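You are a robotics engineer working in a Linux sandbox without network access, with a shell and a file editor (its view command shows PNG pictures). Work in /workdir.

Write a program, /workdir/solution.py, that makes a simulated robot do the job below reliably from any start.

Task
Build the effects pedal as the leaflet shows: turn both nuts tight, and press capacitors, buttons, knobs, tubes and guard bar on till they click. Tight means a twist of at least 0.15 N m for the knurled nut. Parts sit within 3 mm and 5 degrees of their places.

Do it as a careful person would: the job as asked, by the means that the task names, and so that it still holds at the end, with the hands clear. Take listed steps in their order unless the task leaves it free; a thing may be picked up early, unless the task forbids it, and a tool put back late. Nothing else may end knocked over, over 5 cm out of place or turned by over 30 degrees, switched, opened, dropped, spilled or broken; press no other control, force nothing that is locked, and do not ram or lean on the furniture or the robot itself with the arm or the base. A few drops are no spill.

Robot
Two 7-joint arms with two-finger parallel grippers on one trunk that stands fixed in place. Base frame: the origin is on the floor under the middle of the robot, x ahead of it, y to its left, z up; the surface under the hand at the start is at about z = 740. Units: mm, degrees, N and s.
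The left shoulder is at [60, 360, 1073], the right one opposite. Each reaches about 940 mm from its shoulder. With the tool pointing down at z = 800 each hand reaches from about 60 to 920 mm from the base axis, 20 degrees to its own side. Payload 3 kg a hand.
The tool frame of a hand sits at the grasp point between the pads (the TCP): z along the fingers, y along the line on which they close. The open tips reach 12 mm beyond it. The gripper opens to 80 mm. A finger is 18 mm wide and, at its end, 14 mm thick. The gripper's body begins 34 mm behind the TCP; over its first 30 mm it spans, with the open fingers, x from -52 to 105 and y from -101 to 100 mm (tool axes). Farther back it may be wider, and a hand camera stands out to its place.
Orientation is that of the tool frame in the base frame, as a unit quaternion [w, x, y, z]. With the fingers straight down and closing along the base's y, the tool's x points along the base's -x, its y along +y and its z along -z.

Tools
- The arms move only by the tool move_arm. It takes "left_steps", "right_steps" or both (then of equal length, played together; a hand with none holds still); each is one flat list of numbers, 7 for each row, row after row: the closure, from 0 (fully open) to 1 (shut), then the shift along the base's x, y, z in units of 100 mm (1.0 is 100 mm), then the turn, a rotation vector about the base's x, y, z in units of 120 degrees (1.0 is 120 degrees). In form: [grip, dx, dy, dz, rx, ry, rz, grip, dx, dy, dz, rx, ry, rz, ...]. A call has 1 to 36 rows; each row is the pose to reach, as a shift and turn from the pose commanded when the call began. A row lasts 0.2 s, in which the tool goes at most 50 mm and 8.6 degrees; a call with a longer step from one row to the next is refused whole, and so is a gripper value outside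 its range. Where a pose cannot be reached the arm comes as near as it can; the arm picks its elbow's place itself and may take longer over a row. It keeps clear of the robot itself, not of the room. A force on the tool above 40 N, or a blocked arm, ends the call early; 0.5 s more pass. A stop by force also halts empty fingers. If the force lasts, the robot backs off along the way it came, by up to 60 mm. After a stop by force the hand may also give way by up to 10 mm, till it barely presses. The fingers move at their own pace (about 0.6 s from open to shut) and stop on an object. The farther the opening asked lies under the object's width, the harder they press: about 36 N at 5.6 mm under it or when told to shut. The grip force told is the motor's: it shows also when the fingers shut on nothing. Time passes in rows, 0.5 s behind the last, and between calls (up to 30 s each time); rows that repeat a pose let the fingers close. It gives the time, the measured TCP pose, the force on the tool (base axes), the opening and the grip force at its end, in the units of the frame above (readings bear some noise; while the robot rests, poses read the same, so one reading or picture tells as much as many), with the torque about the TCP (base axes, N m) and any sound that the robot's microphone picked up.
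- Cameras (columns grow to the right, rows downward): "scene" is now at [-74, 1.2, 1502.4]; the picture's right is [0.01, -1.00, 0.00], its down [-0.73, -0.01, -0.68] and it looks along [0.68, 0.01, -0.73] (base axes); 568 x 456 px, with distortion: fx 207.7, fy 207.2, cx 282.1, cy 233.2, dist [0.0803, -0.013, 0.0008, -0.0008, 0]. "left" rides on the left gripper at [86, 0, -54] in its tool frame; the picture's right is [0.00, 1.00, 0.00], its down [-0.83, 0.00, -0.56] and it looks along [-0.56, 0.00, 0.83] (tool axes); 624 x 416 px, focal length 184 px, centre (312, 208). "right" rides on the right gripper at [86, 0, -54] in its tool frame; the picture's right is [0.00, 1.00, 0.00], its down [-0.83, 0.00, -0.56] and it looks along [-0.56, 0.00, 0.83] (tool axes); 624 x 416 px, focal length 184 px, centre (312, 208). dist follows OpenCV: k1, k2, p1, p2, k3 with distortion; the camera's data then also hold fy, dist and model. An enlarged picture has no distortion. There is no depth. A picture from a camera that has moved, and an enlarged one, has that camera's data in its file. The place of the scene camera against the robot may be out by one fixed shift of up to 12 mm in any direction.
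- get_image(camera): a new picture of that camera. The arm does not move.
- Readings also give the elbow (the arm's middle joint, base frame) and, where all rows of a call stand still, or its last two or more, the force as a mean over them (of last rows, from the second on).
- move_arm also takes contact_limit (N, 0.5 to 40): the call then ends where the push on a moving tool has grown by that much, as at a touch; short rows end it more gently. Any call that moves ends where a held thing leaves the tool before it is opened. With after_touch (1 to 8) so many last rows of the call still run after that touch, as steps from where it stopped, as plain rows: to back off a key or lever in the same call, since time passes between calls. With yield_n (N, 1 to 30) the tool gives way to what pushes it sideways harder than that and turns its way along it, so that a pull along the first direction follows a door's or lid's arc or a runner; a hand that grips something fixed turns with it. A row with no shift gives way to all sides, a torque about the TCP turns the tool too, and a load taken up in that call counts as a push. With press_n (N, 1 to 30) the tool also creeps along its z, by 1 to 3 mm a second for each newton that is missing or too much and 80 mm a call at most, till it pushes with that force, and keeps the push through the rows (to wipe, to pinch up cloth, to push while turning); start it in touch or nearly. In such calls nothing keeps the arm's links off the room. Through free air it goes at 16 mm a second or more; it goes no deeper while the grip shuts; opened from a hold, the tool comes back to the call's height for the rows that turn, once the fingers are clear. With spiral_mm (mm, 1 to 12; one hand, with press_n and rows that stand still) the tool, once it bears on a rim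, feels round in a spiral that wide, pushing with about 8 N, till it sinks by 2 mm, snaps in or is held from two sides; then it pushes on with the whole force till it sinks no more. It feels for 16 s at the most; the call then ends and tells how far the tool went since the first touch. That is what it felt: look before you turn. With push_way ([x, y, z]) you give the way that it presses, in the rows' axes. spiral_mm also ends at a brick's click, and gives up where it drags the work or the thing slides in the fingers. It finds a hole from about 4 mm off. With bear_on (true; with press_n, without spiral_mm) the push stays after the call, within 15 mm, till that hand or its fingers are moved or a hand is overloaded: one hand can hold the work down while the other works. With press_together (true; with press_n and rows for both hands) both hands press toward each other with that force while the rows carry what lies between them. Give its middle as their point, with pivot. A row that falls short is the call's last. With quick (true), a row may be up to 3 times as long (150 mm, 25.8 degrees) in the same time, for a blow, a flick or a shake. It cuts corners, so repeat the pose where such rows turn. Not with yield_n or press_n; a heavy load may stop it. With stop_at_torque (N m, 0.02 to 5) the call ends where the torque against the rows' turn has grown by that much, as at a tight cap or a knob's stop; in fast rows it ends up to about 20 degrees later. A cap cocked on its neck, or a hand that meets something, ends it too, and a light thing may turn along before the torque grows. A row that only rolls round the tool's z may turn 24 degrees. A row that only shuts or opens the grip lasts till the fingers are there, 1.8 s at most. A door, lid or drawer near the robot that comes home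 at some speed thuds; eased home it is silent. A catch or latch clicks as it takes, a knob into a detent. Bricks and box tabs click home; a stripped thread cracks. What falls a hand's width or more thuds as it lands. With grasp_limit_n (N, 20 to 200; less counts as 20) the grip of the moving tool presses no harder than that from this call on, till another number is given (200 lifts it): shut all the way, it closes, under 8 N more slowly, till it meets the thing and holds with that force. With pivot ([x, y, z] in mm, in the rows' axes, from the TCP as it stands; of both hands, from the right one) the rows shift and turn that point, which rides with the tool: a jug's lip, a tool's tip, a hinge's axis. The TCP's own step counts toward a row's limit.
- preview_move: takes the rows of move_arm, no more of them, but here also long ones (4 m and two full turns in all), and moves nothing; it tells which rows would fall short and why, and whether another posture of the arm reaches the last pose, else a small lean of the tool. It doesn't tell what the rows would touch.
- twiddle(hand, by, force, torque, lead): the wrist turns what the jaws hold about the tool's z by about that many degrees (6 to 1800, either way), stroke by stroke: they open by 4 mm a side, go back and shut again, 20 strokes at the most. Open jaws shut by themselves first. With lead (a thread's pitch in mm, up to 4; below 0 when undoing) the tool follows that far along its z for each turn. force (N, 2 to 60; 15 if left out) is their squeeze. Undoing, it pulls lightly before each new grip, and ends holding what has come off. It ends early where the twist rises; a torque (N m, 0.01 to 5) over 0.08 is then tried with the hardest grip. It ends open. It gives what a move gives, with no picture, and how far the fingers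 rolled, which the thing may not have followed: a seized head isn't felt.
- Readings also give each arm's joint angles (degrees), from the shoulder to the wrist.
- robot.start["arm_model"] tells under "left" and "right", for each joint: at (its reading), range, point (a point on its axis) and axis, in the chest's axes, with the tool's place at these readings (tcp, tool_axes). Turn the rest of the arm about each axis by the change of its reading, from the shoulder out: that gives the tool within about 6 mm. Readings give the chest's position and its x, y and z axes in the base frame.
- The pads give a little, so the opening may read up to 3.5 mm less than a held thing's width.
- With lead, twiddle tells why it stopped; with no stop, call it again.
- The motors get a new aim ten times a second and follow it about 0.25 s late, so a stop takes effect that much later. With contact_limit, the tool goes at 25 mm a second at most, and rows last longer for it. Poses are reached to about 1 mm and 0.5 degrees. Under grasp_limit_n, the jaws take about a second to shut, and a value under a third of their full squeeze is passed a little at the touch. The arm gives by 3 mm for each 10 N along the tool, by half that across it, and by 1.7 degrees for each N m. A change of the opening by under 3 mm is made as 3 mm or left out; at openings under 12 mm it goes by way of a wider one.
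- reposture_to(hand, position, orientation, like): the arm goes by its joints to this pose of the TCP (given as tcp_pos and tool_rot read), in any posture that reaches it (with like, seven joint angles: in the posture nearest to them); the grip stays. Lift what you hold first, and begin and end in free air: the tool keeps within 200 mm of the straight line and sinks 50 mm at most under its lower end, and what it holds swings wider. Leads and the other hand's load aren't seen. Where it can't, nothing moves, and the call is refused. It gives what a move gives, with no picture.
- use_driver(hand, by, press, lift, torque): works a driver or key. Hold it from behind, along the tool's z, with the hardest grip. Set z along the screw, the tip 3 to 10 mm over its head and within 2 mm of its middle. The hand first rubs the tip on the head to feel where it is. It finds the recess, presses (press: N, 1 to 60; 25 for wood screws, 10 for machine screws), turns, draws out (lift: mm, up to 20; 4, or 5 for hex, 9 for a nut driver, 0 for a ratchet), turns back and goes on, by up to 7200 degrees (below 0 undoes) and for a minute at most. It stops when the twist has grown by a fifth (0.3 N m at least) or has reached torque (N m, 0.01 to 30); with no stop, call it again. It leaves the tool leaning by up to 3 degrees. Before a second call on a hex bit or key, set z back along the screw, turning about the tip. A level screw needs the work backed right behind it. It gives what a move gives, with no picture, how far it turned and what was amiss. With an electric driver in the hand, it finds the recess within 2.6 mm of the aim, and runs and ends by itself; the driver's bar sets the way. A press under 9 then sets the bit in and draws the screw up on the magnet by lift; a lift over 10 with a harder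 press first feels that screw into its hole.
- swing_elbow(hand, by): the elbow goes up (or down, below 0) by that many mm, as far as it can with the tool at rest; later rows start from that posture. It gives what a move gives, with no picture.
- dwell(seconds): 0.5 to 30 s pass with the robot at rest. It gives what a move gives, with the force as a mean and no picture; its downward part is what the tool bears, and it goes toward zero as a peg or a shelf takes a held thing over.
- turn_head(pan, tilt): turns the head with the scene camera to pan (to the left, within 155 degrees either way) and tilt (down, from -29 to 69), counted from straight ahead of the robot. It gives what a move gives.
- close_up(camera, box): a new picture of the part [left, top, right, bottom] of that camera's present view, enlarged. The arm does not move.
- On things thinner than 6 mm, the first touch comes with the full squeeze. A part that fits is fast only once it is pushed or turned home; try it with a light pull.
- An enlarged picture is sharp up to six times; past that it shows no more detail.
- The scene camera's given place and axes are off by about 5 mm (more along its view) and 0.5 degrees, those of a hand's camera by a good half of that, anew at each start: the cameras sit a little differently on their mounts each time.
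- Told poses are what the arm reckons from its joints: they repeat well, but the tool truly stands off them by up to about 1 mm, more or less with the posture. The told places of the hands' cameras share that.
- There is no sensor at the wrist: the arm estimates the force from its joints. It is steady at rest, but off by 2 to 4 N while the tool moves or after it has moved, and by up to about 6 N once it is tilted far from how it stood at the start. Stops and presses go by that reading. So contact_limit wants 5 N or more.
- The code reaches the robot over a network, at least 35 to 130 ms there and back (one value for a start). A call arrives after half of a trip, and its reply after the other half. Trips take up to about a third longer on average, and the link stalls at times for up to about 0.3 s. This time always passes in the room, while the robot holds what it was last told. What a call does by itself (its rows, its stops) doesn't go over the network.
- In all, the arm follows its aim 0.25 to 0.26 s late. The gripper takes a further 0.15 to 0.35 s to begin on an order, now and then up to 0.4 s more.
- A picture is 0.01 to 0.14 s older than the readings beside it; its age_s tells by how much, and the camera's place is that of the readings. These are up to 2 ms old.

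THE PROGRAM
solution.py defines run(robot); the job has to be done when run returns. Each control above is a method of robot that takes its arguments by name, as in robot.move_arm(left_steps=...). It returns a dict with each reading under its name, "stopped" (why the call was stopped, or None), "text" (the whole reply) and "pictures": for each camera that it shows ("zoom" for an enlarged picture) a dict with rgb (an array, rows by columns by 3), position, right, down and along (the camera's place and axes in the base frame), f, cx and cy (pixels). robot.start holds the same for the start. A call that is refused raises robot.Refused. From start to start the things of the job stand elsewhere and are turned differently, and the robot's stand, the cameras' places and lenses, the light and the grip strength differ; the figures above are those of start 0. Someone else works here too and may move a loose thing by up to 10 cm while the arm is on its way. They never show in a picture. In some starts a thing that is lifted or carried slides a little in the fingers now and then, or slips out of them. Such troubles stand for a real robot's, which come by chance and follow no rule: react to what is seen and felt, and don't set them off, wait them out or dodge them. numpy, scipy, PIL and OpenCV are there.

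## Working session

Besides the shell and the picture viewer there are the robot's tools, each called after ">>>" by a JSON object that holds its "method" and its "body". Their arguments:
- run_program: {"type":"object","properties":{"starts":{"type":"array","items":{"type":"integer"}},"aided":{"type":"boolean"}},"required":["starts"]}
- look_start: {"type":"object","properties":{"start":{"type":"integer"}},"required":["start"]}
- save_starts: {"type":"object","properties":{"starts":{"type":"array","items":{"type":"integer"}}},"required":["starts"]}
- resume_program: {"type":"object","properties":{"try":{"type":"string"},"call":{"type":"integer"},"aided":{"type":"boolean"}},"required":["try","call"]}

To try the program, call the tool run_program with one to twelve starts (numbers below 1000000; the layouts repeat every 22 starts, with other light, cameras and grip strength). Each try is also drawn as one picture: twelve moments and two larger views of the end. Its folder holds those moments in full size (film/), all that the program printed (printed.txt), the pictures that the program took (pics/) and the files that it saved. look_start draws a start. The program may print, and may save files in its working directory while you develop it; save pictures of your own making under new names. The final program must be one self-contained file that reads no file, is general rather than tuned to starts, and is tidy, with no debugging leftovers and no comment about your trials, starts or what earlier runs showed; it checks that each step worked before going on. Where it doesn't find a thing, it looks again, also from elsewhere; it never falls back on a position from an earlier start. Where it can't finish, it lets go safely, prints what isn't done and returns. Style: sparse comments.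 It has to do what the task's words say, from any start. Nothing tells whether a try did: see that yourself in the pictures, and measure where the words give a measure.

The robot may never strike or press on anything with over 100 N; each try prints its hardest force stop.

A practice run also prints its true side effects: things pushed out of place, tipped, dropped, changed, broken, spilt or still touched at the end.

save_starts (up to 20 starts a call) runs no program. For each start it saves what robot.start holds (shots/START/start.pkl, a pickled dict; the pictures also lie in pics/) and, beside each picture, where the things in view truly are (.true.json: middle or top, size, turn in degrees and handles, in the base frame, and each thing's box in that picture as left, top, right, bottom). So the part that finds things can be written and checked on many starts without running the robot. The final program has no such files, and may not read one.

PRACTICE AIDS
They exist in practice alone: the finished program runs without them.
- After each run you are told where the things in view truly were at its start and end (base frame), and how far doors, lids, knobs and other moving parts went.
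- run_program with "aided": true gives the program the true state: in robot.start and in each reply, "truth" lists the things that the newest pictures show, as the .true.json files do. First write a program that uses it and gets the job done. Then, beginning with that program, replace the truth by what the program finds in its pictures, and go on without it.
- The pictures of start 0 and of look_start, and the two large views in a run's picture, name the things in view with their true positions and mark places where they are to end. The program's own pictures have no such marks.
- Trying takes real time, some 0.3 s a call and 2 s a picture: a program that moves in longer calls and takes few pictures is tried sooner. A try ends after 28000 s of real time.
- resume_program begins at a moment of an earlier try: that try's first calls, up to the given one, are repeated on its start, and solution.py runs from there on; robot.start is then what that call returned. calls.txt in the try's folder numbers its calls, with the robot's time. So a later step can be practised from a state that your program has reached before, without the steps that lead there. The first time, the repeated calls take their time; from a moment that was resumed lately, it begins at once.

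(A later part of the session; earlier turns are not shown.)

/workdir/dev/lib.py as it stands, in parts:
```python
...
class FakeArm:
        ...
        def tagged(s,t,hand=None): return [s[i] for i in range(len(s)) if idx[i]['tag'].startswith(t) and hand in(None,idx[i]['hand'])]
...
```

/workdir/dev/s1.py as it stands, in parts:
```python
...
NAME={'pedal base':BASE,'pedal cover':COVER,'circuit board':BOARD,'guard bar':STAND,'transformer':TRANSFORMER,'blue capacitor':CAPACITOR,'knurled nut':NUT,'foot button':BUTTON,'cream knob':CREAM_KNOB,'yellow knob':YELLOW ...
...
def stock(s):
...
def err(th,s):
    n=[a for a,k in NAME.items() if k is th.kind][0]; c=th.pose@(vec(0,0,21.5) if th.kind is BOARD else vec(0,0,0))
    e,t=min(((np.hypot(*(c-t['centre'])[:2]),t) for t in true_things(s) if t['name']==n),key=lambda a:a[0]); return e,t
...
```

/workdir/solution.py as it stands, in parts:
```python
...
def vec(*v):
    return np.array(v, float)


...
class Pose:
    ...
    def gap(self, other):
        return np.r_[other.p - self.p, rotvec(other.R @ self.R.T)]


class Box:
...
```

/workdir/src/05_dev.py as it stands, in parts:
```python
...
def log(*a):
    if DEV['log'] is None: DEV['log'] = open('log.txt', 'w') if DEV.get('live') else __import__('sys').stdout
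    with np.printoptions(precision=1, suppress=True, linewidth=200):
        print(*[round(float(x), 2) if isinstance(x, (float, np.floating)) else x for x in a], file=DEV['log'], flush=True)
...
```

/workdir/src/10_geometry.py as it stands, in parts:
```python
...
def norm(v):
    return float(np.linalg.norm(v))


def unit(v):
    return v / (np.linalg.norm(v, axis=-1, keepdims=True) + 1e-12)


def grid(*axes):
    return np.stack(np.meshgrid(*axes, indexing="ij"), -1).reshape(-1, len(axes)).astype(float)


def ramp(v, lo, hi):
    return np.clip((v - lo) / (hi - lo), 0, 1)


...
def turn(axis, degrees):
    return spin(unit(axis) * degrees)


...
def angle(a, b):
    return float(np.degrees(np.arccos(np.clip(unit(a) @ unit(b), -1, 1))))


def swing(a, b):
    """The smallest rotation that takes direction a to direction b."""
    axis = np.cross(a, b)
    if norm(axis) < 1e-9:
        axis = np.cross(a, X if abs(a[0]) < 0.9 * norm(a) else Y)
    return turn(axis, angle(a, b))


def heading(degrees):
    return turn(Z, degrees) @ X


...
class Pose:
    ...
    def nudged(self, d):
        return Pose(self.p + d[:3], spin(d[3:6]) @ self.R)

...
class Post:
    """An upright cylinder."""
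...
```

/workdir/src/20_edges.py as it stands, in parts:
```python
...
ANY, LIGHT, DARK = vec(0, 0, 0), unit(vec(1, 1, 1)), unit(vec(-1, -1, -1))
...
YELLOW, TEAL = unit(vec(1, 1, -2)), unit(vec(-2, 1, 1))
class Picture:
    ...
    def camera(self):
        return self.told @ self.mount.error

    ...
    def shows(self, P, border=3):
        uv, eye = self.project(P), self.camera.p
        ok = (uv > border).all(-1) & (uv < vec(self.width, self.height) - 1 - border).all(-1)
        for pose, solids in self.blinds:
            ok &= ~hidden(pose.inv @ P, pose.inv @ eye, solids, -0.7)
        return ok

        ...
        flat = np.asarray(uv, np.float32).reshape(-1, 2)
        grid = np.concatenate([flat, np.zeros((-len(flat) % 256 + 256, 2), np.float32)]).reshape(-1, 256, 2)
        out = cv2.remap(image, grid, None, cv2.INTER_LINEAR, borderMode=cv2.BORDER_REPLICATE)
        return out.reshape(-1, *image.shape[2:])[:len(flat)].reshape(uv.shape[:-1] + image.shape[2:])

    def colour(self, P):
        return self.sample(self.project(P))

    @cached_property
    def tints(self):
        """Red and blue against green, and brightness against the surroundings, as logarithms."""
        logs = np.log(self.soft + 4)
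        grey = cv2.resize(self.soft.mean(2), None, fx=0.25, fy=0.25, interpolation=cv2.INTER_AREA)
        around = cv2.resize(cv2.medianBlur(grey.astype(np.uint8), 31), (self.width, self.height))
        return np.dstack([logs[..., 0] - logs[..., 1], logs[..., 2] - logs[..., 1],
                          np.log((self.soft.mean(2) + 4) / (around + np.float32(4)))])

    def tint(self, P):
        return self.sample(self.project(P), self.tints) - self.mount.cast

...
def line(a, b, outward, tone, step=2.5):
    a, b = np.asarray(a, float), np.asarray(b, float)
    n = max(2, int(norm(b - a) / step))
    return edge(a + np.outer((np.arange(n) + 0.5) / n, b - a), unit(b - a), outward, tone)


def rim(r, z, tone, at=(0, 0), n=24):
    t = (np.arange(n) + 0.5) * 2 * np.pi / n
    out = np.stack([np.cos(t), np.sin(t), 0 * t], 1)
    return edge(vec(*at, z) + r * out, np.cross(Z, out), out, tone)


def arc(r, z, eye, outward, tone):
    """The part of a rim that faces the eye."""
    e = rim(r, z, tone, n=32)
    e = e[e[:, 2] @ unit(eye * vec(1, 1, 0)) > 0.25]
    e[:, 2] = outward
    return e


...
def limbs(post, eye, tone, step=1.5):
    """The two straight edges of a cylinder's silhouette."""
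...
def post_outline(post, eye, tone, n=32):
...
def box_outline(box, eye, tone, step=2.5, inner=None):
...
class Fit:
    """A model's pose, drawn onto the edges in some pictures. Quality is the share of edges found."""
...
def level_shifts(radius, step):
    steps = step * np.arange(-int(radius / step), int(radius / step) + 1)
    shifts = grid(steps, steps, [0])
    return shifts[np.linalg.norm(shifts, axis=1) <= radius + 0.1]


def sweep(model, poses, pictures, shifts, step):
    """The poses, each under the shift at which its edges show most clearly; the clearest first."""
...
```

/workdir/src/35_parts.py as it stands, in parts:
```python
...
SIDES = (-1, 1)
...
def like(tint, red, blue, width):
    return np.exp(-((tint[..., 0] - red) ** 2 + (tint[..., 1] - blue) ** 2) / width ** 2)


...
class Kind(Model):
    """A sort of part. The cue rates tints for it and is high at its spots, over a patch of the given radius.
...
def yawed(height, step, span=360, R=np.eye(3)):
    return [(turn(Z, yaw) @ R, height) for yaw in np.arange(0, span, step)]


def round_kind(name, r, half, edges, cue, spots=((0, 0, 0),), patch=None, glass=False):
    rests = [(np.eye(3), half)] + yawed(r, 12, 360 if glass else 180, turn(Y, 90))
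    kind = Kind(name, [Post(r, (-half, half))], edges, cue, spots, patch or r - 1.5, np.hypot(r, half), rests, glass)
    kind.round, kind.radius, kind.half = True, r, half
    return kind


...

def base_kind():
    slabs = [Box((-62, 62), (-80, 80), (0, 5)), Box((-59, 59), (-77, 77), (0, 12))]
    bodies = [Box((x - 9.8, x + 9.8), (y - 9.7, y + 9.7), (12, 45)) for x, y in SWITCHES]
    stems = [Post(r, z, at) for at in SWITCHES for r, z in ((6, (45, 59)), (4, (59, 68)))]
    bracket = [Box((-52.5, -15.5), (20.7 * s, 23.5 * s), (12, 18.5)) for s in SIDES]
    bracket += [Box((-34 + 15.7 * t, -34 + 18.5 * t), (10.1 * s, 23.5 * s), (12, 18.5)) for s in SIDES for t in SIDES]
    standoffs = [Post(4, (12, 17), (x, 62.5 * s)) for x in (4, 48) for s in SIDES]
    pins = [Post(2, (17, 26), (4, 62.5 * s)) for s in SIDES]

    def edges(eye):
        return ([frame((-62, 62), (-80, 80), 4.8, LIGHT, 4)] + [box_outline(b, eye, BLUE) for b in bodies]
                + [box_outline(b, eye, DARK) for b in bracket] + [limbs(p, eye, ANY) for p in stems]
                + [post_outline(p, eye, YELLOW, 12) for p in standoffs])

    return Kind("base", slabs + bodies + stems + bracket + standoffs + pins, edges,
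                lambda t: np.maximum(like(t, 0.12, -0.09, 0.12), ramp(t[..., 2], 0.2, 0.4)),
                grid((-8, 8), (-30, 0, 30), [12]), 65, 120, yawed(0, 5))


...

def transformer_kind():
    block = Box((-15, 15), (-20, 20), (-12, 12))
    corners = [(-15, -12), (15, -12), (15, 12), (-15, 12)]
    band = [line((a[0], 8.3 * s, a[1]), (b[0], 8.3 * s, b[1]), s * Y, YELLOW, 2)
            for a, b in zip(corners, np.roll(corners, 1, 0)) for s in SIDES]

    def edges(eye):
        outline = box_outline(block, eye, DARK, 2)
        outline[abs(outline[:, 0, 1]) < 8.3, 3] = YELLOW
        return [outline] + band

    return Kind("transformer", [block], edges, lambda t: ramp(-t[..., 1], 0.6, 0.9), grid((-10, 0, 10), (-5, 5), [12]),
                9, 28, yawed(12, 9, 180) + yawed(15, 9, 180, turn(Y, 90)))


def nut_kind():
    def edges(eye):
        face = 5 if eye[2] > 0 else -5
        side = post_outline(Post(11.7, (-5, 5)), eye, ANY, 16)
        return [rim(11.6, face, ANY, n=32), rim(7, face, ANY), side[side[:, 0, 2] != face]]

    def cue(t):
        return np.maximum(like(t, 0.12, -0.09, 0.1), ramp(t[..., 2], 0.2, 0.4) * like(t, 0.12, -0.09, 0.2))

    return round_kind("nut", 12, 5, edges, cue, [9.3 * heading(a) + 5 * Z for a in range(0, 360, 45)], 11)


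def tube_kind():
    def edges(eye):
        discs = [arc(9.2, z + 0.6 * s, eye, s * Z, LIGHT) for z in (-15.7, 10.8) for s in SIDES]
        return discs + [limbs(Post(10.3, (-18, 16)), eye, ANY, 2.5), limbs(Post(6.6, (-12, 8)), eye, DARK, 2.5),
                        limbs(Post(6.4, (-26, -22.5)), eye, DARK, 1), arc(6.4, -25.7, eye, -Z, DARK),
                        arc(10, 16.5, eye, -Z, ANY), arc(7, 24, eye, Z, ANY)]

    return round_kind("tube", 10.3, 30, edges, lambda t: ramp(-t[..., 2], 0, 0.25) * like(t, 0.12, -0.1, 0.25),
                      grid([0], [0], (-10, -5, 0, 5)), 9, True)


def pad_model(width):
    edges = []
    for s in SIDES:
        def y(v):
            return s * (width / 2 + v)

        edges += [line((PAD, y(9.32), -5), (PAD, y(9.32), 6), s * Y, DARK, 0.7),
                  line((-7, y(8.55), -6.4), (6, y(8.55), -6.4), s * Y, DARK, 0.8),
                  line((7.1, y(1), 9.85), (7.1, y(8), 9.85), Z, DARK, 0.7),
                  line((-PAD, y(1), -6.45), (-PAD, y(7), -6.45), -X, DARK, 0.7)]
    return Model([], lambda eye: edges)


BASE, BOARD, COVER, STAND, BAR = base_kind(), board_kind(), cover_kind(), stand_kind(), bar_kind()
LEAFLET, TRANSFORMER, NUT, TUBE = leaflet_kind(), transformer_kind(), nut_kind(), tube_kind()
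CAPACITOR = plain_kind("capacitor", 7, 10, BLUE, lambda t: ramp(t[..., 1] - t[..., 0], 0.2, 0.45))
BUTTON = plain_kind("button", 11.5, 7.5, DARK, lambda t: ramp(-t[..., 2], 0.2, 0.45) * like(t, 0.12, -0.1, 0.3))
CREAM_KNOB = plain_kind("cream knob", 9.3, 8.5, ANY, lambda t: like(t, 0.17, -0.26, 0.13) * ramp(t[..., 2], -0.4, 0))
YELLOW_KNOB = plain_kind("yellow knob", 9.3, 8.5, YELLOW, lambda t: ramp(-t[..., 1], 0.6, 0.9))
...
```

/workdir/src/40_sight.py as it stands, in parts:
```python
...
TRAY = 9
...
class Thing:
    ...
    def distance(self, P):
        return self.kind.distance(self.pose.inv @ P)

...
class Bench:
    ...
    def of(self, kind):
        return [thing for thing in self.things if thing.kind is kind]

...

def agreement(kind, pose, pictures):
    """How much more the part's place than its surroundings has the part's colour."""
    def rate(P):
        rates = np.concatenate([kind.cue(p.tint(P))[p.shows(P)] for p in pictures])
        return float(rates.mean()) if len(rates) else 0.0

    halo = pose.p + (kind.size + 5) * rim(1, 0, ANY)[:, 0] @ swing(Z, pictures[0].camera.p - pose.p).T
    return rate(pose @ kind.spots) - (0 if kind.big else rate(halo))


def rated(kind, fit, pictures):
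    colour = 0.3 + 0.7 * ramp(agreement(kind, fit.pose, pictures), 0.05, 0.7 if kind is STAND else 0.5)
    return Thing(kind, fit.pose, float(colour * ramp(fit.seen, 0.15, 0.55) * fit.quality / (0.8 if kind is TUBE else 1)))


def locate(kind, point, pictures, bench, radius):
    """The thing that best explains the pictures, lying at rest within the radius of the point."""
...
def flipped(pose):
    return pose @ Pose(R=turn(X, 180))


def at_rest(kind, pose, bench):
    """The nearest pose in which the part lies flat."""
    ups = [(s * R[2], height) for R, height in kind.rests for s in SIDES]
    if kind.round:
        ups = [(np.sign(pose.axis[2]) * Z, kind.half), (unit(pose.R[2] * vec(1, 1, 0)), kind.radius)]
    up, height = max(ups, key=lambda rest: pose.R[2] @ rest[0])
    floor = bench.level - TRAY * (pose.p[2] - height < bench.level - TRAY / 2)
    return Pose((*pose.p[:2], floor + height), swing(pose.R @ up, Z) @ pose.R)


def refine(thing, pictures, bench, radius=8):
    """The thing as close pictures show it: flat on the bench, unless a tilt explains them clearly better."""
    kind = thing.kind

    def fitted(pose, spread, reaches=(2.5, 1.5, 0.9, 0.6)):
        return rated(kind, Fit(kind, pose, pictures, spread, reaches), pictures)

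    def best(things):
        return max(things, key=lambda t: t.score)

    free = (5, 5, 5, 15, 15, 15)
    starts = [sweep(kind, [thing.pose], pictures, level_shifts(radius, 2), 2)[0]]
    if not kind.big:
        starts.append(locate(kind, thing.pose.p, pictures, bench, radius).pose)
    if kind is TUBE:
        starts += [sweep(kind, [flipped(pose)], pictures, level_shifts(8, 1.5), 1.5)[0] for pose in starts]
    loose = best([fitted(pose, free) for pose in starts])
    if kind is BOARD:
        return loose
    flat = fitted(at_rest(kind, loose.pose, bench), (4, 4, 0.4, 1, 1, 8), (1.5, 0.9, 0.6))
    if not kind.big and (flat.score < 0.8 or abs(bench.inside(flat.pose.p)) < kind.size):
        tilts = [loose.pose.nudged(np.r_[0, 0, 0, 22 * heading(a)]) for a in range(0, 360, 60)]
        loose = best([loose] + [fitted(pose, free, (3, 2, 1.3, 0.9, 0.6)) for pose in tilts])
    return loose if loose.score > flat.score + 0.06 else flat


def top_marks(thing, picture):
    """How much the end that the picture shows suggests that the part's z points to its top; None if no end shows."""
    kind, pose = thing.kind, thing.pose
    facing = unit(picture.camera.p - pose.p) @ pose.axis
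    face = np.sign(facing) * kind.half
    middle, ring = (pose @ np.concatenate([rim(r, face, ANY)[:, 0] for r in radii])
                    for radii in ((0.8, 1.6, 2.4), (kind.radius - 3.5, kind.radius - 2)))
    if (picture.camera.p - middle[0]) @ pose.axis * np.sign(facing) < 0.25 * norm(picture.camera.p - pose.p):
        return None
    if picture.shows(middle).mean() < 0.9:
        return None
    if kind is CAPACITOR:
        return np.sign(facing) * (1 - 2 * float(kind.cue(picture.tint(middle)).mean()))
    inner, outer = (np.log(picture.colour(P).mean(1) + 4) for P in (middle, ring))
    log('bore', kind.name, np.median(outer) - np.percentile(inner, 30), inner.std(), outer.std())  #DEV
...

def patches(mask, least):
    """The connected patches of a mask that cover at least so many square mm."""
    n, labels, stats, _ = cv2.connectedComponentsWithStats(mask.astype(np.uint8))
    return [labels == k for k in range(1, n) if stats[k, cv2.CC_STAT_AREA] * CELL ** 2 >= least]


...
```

```bash
cd /workdir; python3 - <<'E'
s=open('src/35_parts.py').read()
a=s.index('def round_kind'); b=s.index('def base_kind')
s=s[:a]+'''def round_kind(name, r, half, edges, cue, spots, patch, solids=None):
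    rests = [(np.eye(3), half)] + yawed(r, 12, 360 if solids else 180, turn(Y, 90))
    kind = Kind(name, solids or [Post(r, (-half, half))], edges, cue, spots, patch, np.hypot(r, half), rests, bool(solids))
    kind.round, kind.radius, kind.half = True, r, half
    return kind


def plain_kind(name, r, half, bevel, tone, cue):
    post = Post(r - 0.1, (bevel - half, half - bevel))
    spots = [0.55 * (r * heading(a) + s * half * Z) for a in range(0, 360, 90) for s in SIDES]
    kind = round_kind(name, r, half, lambda eye: [post_outline(post, eye, tone)], cue, spots, r - 1.5)
    kind.opaque = []
    return kind


'''+s[b:]
a=s.index('def transformer_kind'); b=s.index('def pad_model')
s=s[:a]+'''def transformer_kind():
    core, tape = Box((-14.75, 14.75), (-19.8, 19.8), (-11.7, 11.6)), Box((-15.1, 15.1), (-20, 20), (-12.1, 12.1))
    corners = vec((-15.1, -12.1), (15.1, -12.1), (15.1, 12.1), (-15.1, 12.1))
    band = [line((a[0], 8.76 * s, a[1]), (b[0], 8.76 * s, b[1]), s * Y, YELLOW, 2)
            for a, b in zip(corners, np.roll(corners, 1, 0)) for s in SIDES]

    def edges(eye):
        dark, yellow = box_outline(core, eye, DARK, 2), box_outline(tape, eye, YELLOW, 2)
        return [dark[abs(dark[:, 0, 1]) > 9.5], yellow[abs(yellow[:, 0, 1]) < 8]] + band

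    kind = Kind("transformer", [Box((-15, 15), (-20, 20), (-12, 12))], edges, lambda t: ramp(-t[..., 1], 0.6, 0.9),
                grid((-8, 0, 8), (-4, 4), (-6, 6)), 9, 28, yawed(12, 9, 180) + yawed(15, 9, 180, turn(Y, 90)))
    kind.opaque = [core]
    return kind


def nut_kind():
    def edges(eye):
        face = 5 if eye[2] > 0 else -5
        side = post_outline(Post(11.6, (-5, 5)), eye, ANY, 16)
        return [rim(11.6, face, ANY, n=32), rim(6.86, face, ANY), side[side[:, 0, 2] != face]]

    def cue(t):
        return np.maximum(like(t, 0.12, -0.09, 0.1), ramp(t[..., 2], 0.2, 0.4) * like(t, 0.12, -0.09, 0.2))

    kind = round_kind("nut", 12, 5, edges, cue, [9.3 * heading(a) + 5 * Z for a in range(0, 360, 45)], 11)
    kind.opaque = []
    return kind


def tube_kind():
    def edges(eye):
        discs = [arc(8.85, 12.8 * end + 0.6 * s, eye, s * Z, LIGHT) for end in SIDES for s in SIDES]
        return discs + [limbs(Post(10.6, (-15, 17)), eye, ANY, 2.5), limbs(Post(6.9, (-9, 10)), eye, DARK, 2.5),
                        limbs(Post(6.4, (-23, -19.6)), eye, DARK, 1), arc(6.4, -22.4, eye, -Z, DARK),
                        arc(10.3, 17.8, eye, -Z, ANY), arc(8, 25.4, eye, Z, ANY)]

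    solids = [Post(6.5, (-27, -17)), Post(10.3, (-17, 19)), Post(7, (19, 31))]
    return round_kind("tube", 10.3, 27, edges, lambda t: ramp(-t[..., 2], 0, 0.25) * like(t, 0.12, -0.1, 0.25),
                      grid([0], [0], (-7, -2, 3, 8)), 9, solids)


'''+s[b:]
s=s.replace('"capacitor", 7, 10,','"capacitor", 7, 10, 0.1,').replace('11.5, 7.5, DARK','11.5, 7.5, 0.25, DARK').replace("9.3, 8.5,","9.5, 8.5, 0.5,")
open('src/35_parts.py','w').write(s)
s=open('src/40_sight.py').read()
a=s.index('def agreement'); b=s.index('def rated')
s=s[:a]+'''def agreement(kind, pose, pictures):
    """How much more the part's place than its surroundings has the part's colour."""
    inside, outside = [], []
    for picture in pictures:
        spots = pose @ kind.spots
        halo = pose.p + (kind.size + 5) * rim(1, 0, ANY)[:, 0] @ swing(Z, picture.camera.p - pose.p).T
        spots, halo = spots[picture.shows(spots)], halo[picture.shows(halo)]
        for P, rates in ((spots, inside), (halo, outside)):
            tints = picture.tint(P)
            if len(halo) > 4:
                tints[:, 2] = picture.light(P) - np.median(picture.light(halo))
            rates += list(kind.cue(tints))
    return np.mean(inside or [0]) - (0 if kind.big else np.mean(outside or [0]))


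'''+s[b:]
a=s.index('def refine'); b=s.index('def patches')
s=s[:a]+'''def refine(thing, pictures, bench, radius=8):
    """The thing as close pictures show it: flat on the bench, unless a tilt explains them clearly better."""
    kind = thing.kind

    def fitted(pose, spread, reaches=(2.5, 1.5, 0.9, 0.6)):
        pose = Fit(kind, pose, pictures, spread, reaches).pose
        if kind is TUBE and sum(tube_marks(pose, picture) for picture in pictures) < 0:
            pose = flipped(pose)
        return rated(kind, Fit(kind, pose, pictures, spread, (0.8, 0.6)), pictures)

    def best(things):
        return max(things, key=lambda t: t.score)

    free, resting = (5, 5, 5, 15, 15, 15), (4, 4, 0.4, 1, 1, 8)
    starts = sweep(kind, [thing.pose], pictures, level_shifts(radius, 2), 2)
    if not kind.big:
        starts.append(locate(kind, thing.pose.p, pictures, bench, radius).pose)
    loose = best([fitted(pose, free) for pose in starts])
    if kind is BOARD:
        return loose
    flat = best([fitted(at_rest(kind, pose, bench), resting) for pose in starts + [loose.pose]])
    others = [t for t in bench.things if t.kind is not kind or norm(t.pose.p - thing.pose.p) > 5]
    propped = abs(bench.inside(flat.pose.p)) < kind.size or any(t.distance(flat.points).min() < 1 for t in others)
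    if not kind.big and (propped or flat.score < 0.6):
        tilts = [loose.pose.nudged(np.r_[0, 0, 0, 22 * heading(a)]) for a in range(0, 360, 60)]
        loose = best([loose] + [fitted(pose, free, (3, 2, 1.3, 0.9)) for pose in tilts])
    tilted = norm(loose.pose.gap(at_rest(kind, loose.pose, bench))[3:]) > 6
    return loose if loose.score > flat.score + (0.04 if propped and tilted else 0.2) else flat


def tube_marks(pose, picture):
    """Above zero if the pose has the tube's shiny cap at its top, and the striped pins at its foot."""
    out = unit((pose.inv @ picture.camera.p) * vec(1, 1, 0))

    def band(r, z):
        P = pose @ vec(*[r * turn(Z, a) @ out + (z + dz) * Z for a in range(-45, 46, 3) for dz in (-0.7, 0, 0.7)])
        return picture.light(P).reshape(-1, 3).mean(1) if picture.shows(P).mean() > 0.7 else np.zeros(31)

    foot, top = band(6.4, -21), band(6.4, 21)
    stripes = [abs(light[4:] - light[:-4]).mean() for light in (band(6, -16.6), band(6, 16.6))]
    return (top.mean() - foot.mean()) * (top.any() and foot.any()) + stripes[0] - stripes[1]


def top_marks(thing, picture):
    """Above zero if the end that the picture shows says that the part's z points to its top."""
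    kind, pose = thing.kind, thing.pose
    end = np.sign((picture.camera.p - pose.p) @ pose.axis)
    middle, ring = (pose @ np.concatenate([rim(r, end * kind.half, ANY)[:, 0] for r in radii])
                    for radii in ((0.8, 1.6, 2.4), (kind.radius - 3.5, kind.radius - 2)))
    facing = end * unit(picture.camera.p - middle[0]) @ pose.axis
    if picture.shows(middle).mean() < 0.9:
        return 0.0
    if kind is CAPACITOR:
        foot = kind.cue(picture.tint(middle)).mean()
    else:
        foot = ramp(np.median(picture.light(ring)) - np.percentile(picture.light(middle), 30), 0.06, 0.26)
    return float(end * ramp(facing, 0.15, 0.45) * (1 - 2 * foot))


'''+s[b:]
s=s.replace('''    floor = bench.level - TRAY * (pose.p[2] - height < bench.level - TRAY / 2)
    return Pose((*pose.p[:2], floor + height), swing(pose.R @ up, Z) @ pose.R)''','''    floor = bench.floor(pose.p)
    if abs(bench.inside(pose.p)) < 5:
        floor = bench.level
    return Pose((*pose.p[:2], floor + height), swing(pose.R @ up, Z) @ pose.R)''').replace('''    floor = bench.floor(pose.p)
    if abs(bench.inside(pose.p)) < 5:
        floor = bench.level
''','''    floor = bench.level - TRAY * (bench.inside(pose.p) < -4)
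''')
open('src/40_sight.py','w').write(s)
s=open('src/20_edges.py').read()
s=s.replace('''    @cached_property
    def tints''','''    def light(self, P):
        return np.log(self.colour(P).mean(-1) + 4)

    @cached_property
    def tints''')
open('src/20_edges.py','w').write(s)
E
cat > dev/s3.py <<'E'
from s1 import *
for s in map(int,sys.argv[1:]):
    L,B,bench,views=stock(s); t0=time.time(); C=L.tagged('close'); o=[]; bad=[]; tu=[]
    for i in range(0,len(C)-1,2):
        x,y=map(float,C[i].tag.split()[-2:]); k=[k for n,k in NAME.items() if n in C[i].tag][0]
        th=min(bench.of(k),key=lambda t:np.hypot(t.pose.p[0]-x,t.pose.p[1]-y),default=None)
        if th is None or np.hypot(th.pose.p[0]-x,th.pose.p[1]-y)>20: continue
        a=refine(th,C[i:i+1],bench); b=refine(a,C[i:i+2],bench); e,t=err(b,s)
        tilt=angle(b.pose.axis,Z); da=angle(a.pose.axis,b.pose.axis); da=da if k is TUBE else min(da,180-da)
        tm=[top_marks(b,p) for p in C[i:i+2]] if k.round and k not in(NUT,TUBE) else [tube_marks(b.pose,p) for p in C[i:i+2]] if k is TUBE else []
        line_=f"{k.name[:5]} {a.score:.2f},{b.score:.2f} d{norm(a.pose.p-b.pose.p):.1f} a{da:.0f} e{e:.1f} z{b.pose.p[2]-t['centre'][2]:.1f} t{min(tilt,180-tilt):.0f}/{t['tilt']} "+','.join(f'{v:.1f}' for v in tm)
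        if k is TUBE: tu.append('%.1f(%.1f,%.1f)'%((t['centre']-b.pose.p)@b.pose.axis,*tm))
        if min(a.score,b.score)<.55 or norm(a.pose.p-b.pose.p)>1.5 or da>3 or e>2.2 or (t['tilt']>3 and k not in(TUBE,BOARD,CAPACITOR)) or abs(min(tilt,180-tilt)-t['tilt'])>5: bad.append(f'[{C[i].id}] '+line_)
    print(s,'%.0fs'%(time.time()-t0),*tu,'\n   '+'\n   '.join(bad))
E
cd dev; export OMP_NUM_THREADS=1 OPENBLAS_NUM_THREADS=1; (python3 s3.py 0 1 2 3 8 & python3 s3.py 9 10 13 17 18; wait)
```

```text
9 7s 1.6(1.1,1.3) 2.0(1.9,1.8) 
   [9] capac 0.86,0.76 d1.5 a2 e0.2 z0.8 t90/90 0.0,-0.7
10 7s 1.7(2.0,1.7) 1.1(1.8,1.9) 
   [36] teal  0.97,0.72 d2.6 a6 e0.9 z0.9 t88/86 -0.0,-0.7
13 5s 1.6(1.4,1.5) 2.4(0.7,0.7) 
   [34] cream 0.98,0.96 d2.1 a1 e1.2 z1.4 t84/86 -0.2,-1.0
   [36] nut 0.78,0.70 d1.6 a1 e1.3 z0.9 t1/0 
   [44] tube 1.01,0.90 d1.7 a1 e2.4 z1.1 t89/92 0.7,0.7
17 6s 1.5(1.8,1.8) 1.3(1.8,1.5) 
   [38] nut 0.75,0.78 d1.6 a3 e0.4 z1.0 t31/32 
18 7s 1.5(2.0,2.0) 1.4(2.1,1.9) 
   [13] trans 0.62,0.52 d4.6 a12 e2.9 z0.3 t26/29 
0 7s 1.4(1.6,1.9) 1.3(1.1,1.5) 
   [28] teal  0.77,0.79 d0.5 a1 e0.5 z0.9 t90/86 1.0,1.0
   [34] yello 0.60,0.42 d0.3 a0 e0.9 z0.7 t1/0 1.0,1.0
1 6s 1.4(2.2,1.7) 1.2(1.6,1.8) 
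   [13] trans 0.85,0.74 d1.5 a1 e0.4 z1.0 t0/0 
   [46] butto 0.81,0.84 d0.6 a0 e1.0 z0.8 t90/90 0.0,-0.4
2 6s 2.3(1.8,2.2) 1.9(1.9,1.3) 
   [15] cover 0.16,0.17 d0.5 a1 e2.9 z-22.4 t0/0 
   [28] capac 0.97,0.77 d1.9 a0 e0.7 z1.6 t90/90 0.6,0.0
   [32] yello 0.94,0.82 d1.7 a0 e0.5 z2.0 t0/0 1.0,1.0
   [38] butto 0.86,0.73 d1.0 a4 e0.7 z1.5 t29/27 1.0,1.0
   [40] cream 0.83,0.52 d1.6 a0 e0.6 z1.3 t0/0 1.0,1.0
   [44] tube 0.87,0.93 d1.4 a0 e2.3 z1.2 t89/92 1.8,2.2
   [46] tube 1.01,0.89 d1.5 a1 e1.9 z1.5 t90/92 1.9,1.3
3 6s 2.7(1.2,1.8) 0.8(0.9,1.6) 
   [26] tube 1.09,1.04 d1.0 a0 e2.7 z1.0 t89/92 1.2,1.8
   [32] cream 0.73,0.66 d1.1 a2 e0.9 z1.2 t88/90 0.0,0.7
   [46] nut 0.86,0.81 d1.7 a1 e1.1 z1.4 t1/0 
8 6s 1.9(1.7,1.5) 0.8(1.4,1.8) 
   [30] capac 0.27,0.30 d0.4 a0 e1.2 z0.6 t0/0 1.0,1.0
   [46] butto 0.99,0.95 d1.8 a1 e1.0 z2.0 t0/0 1.0,1.0
```

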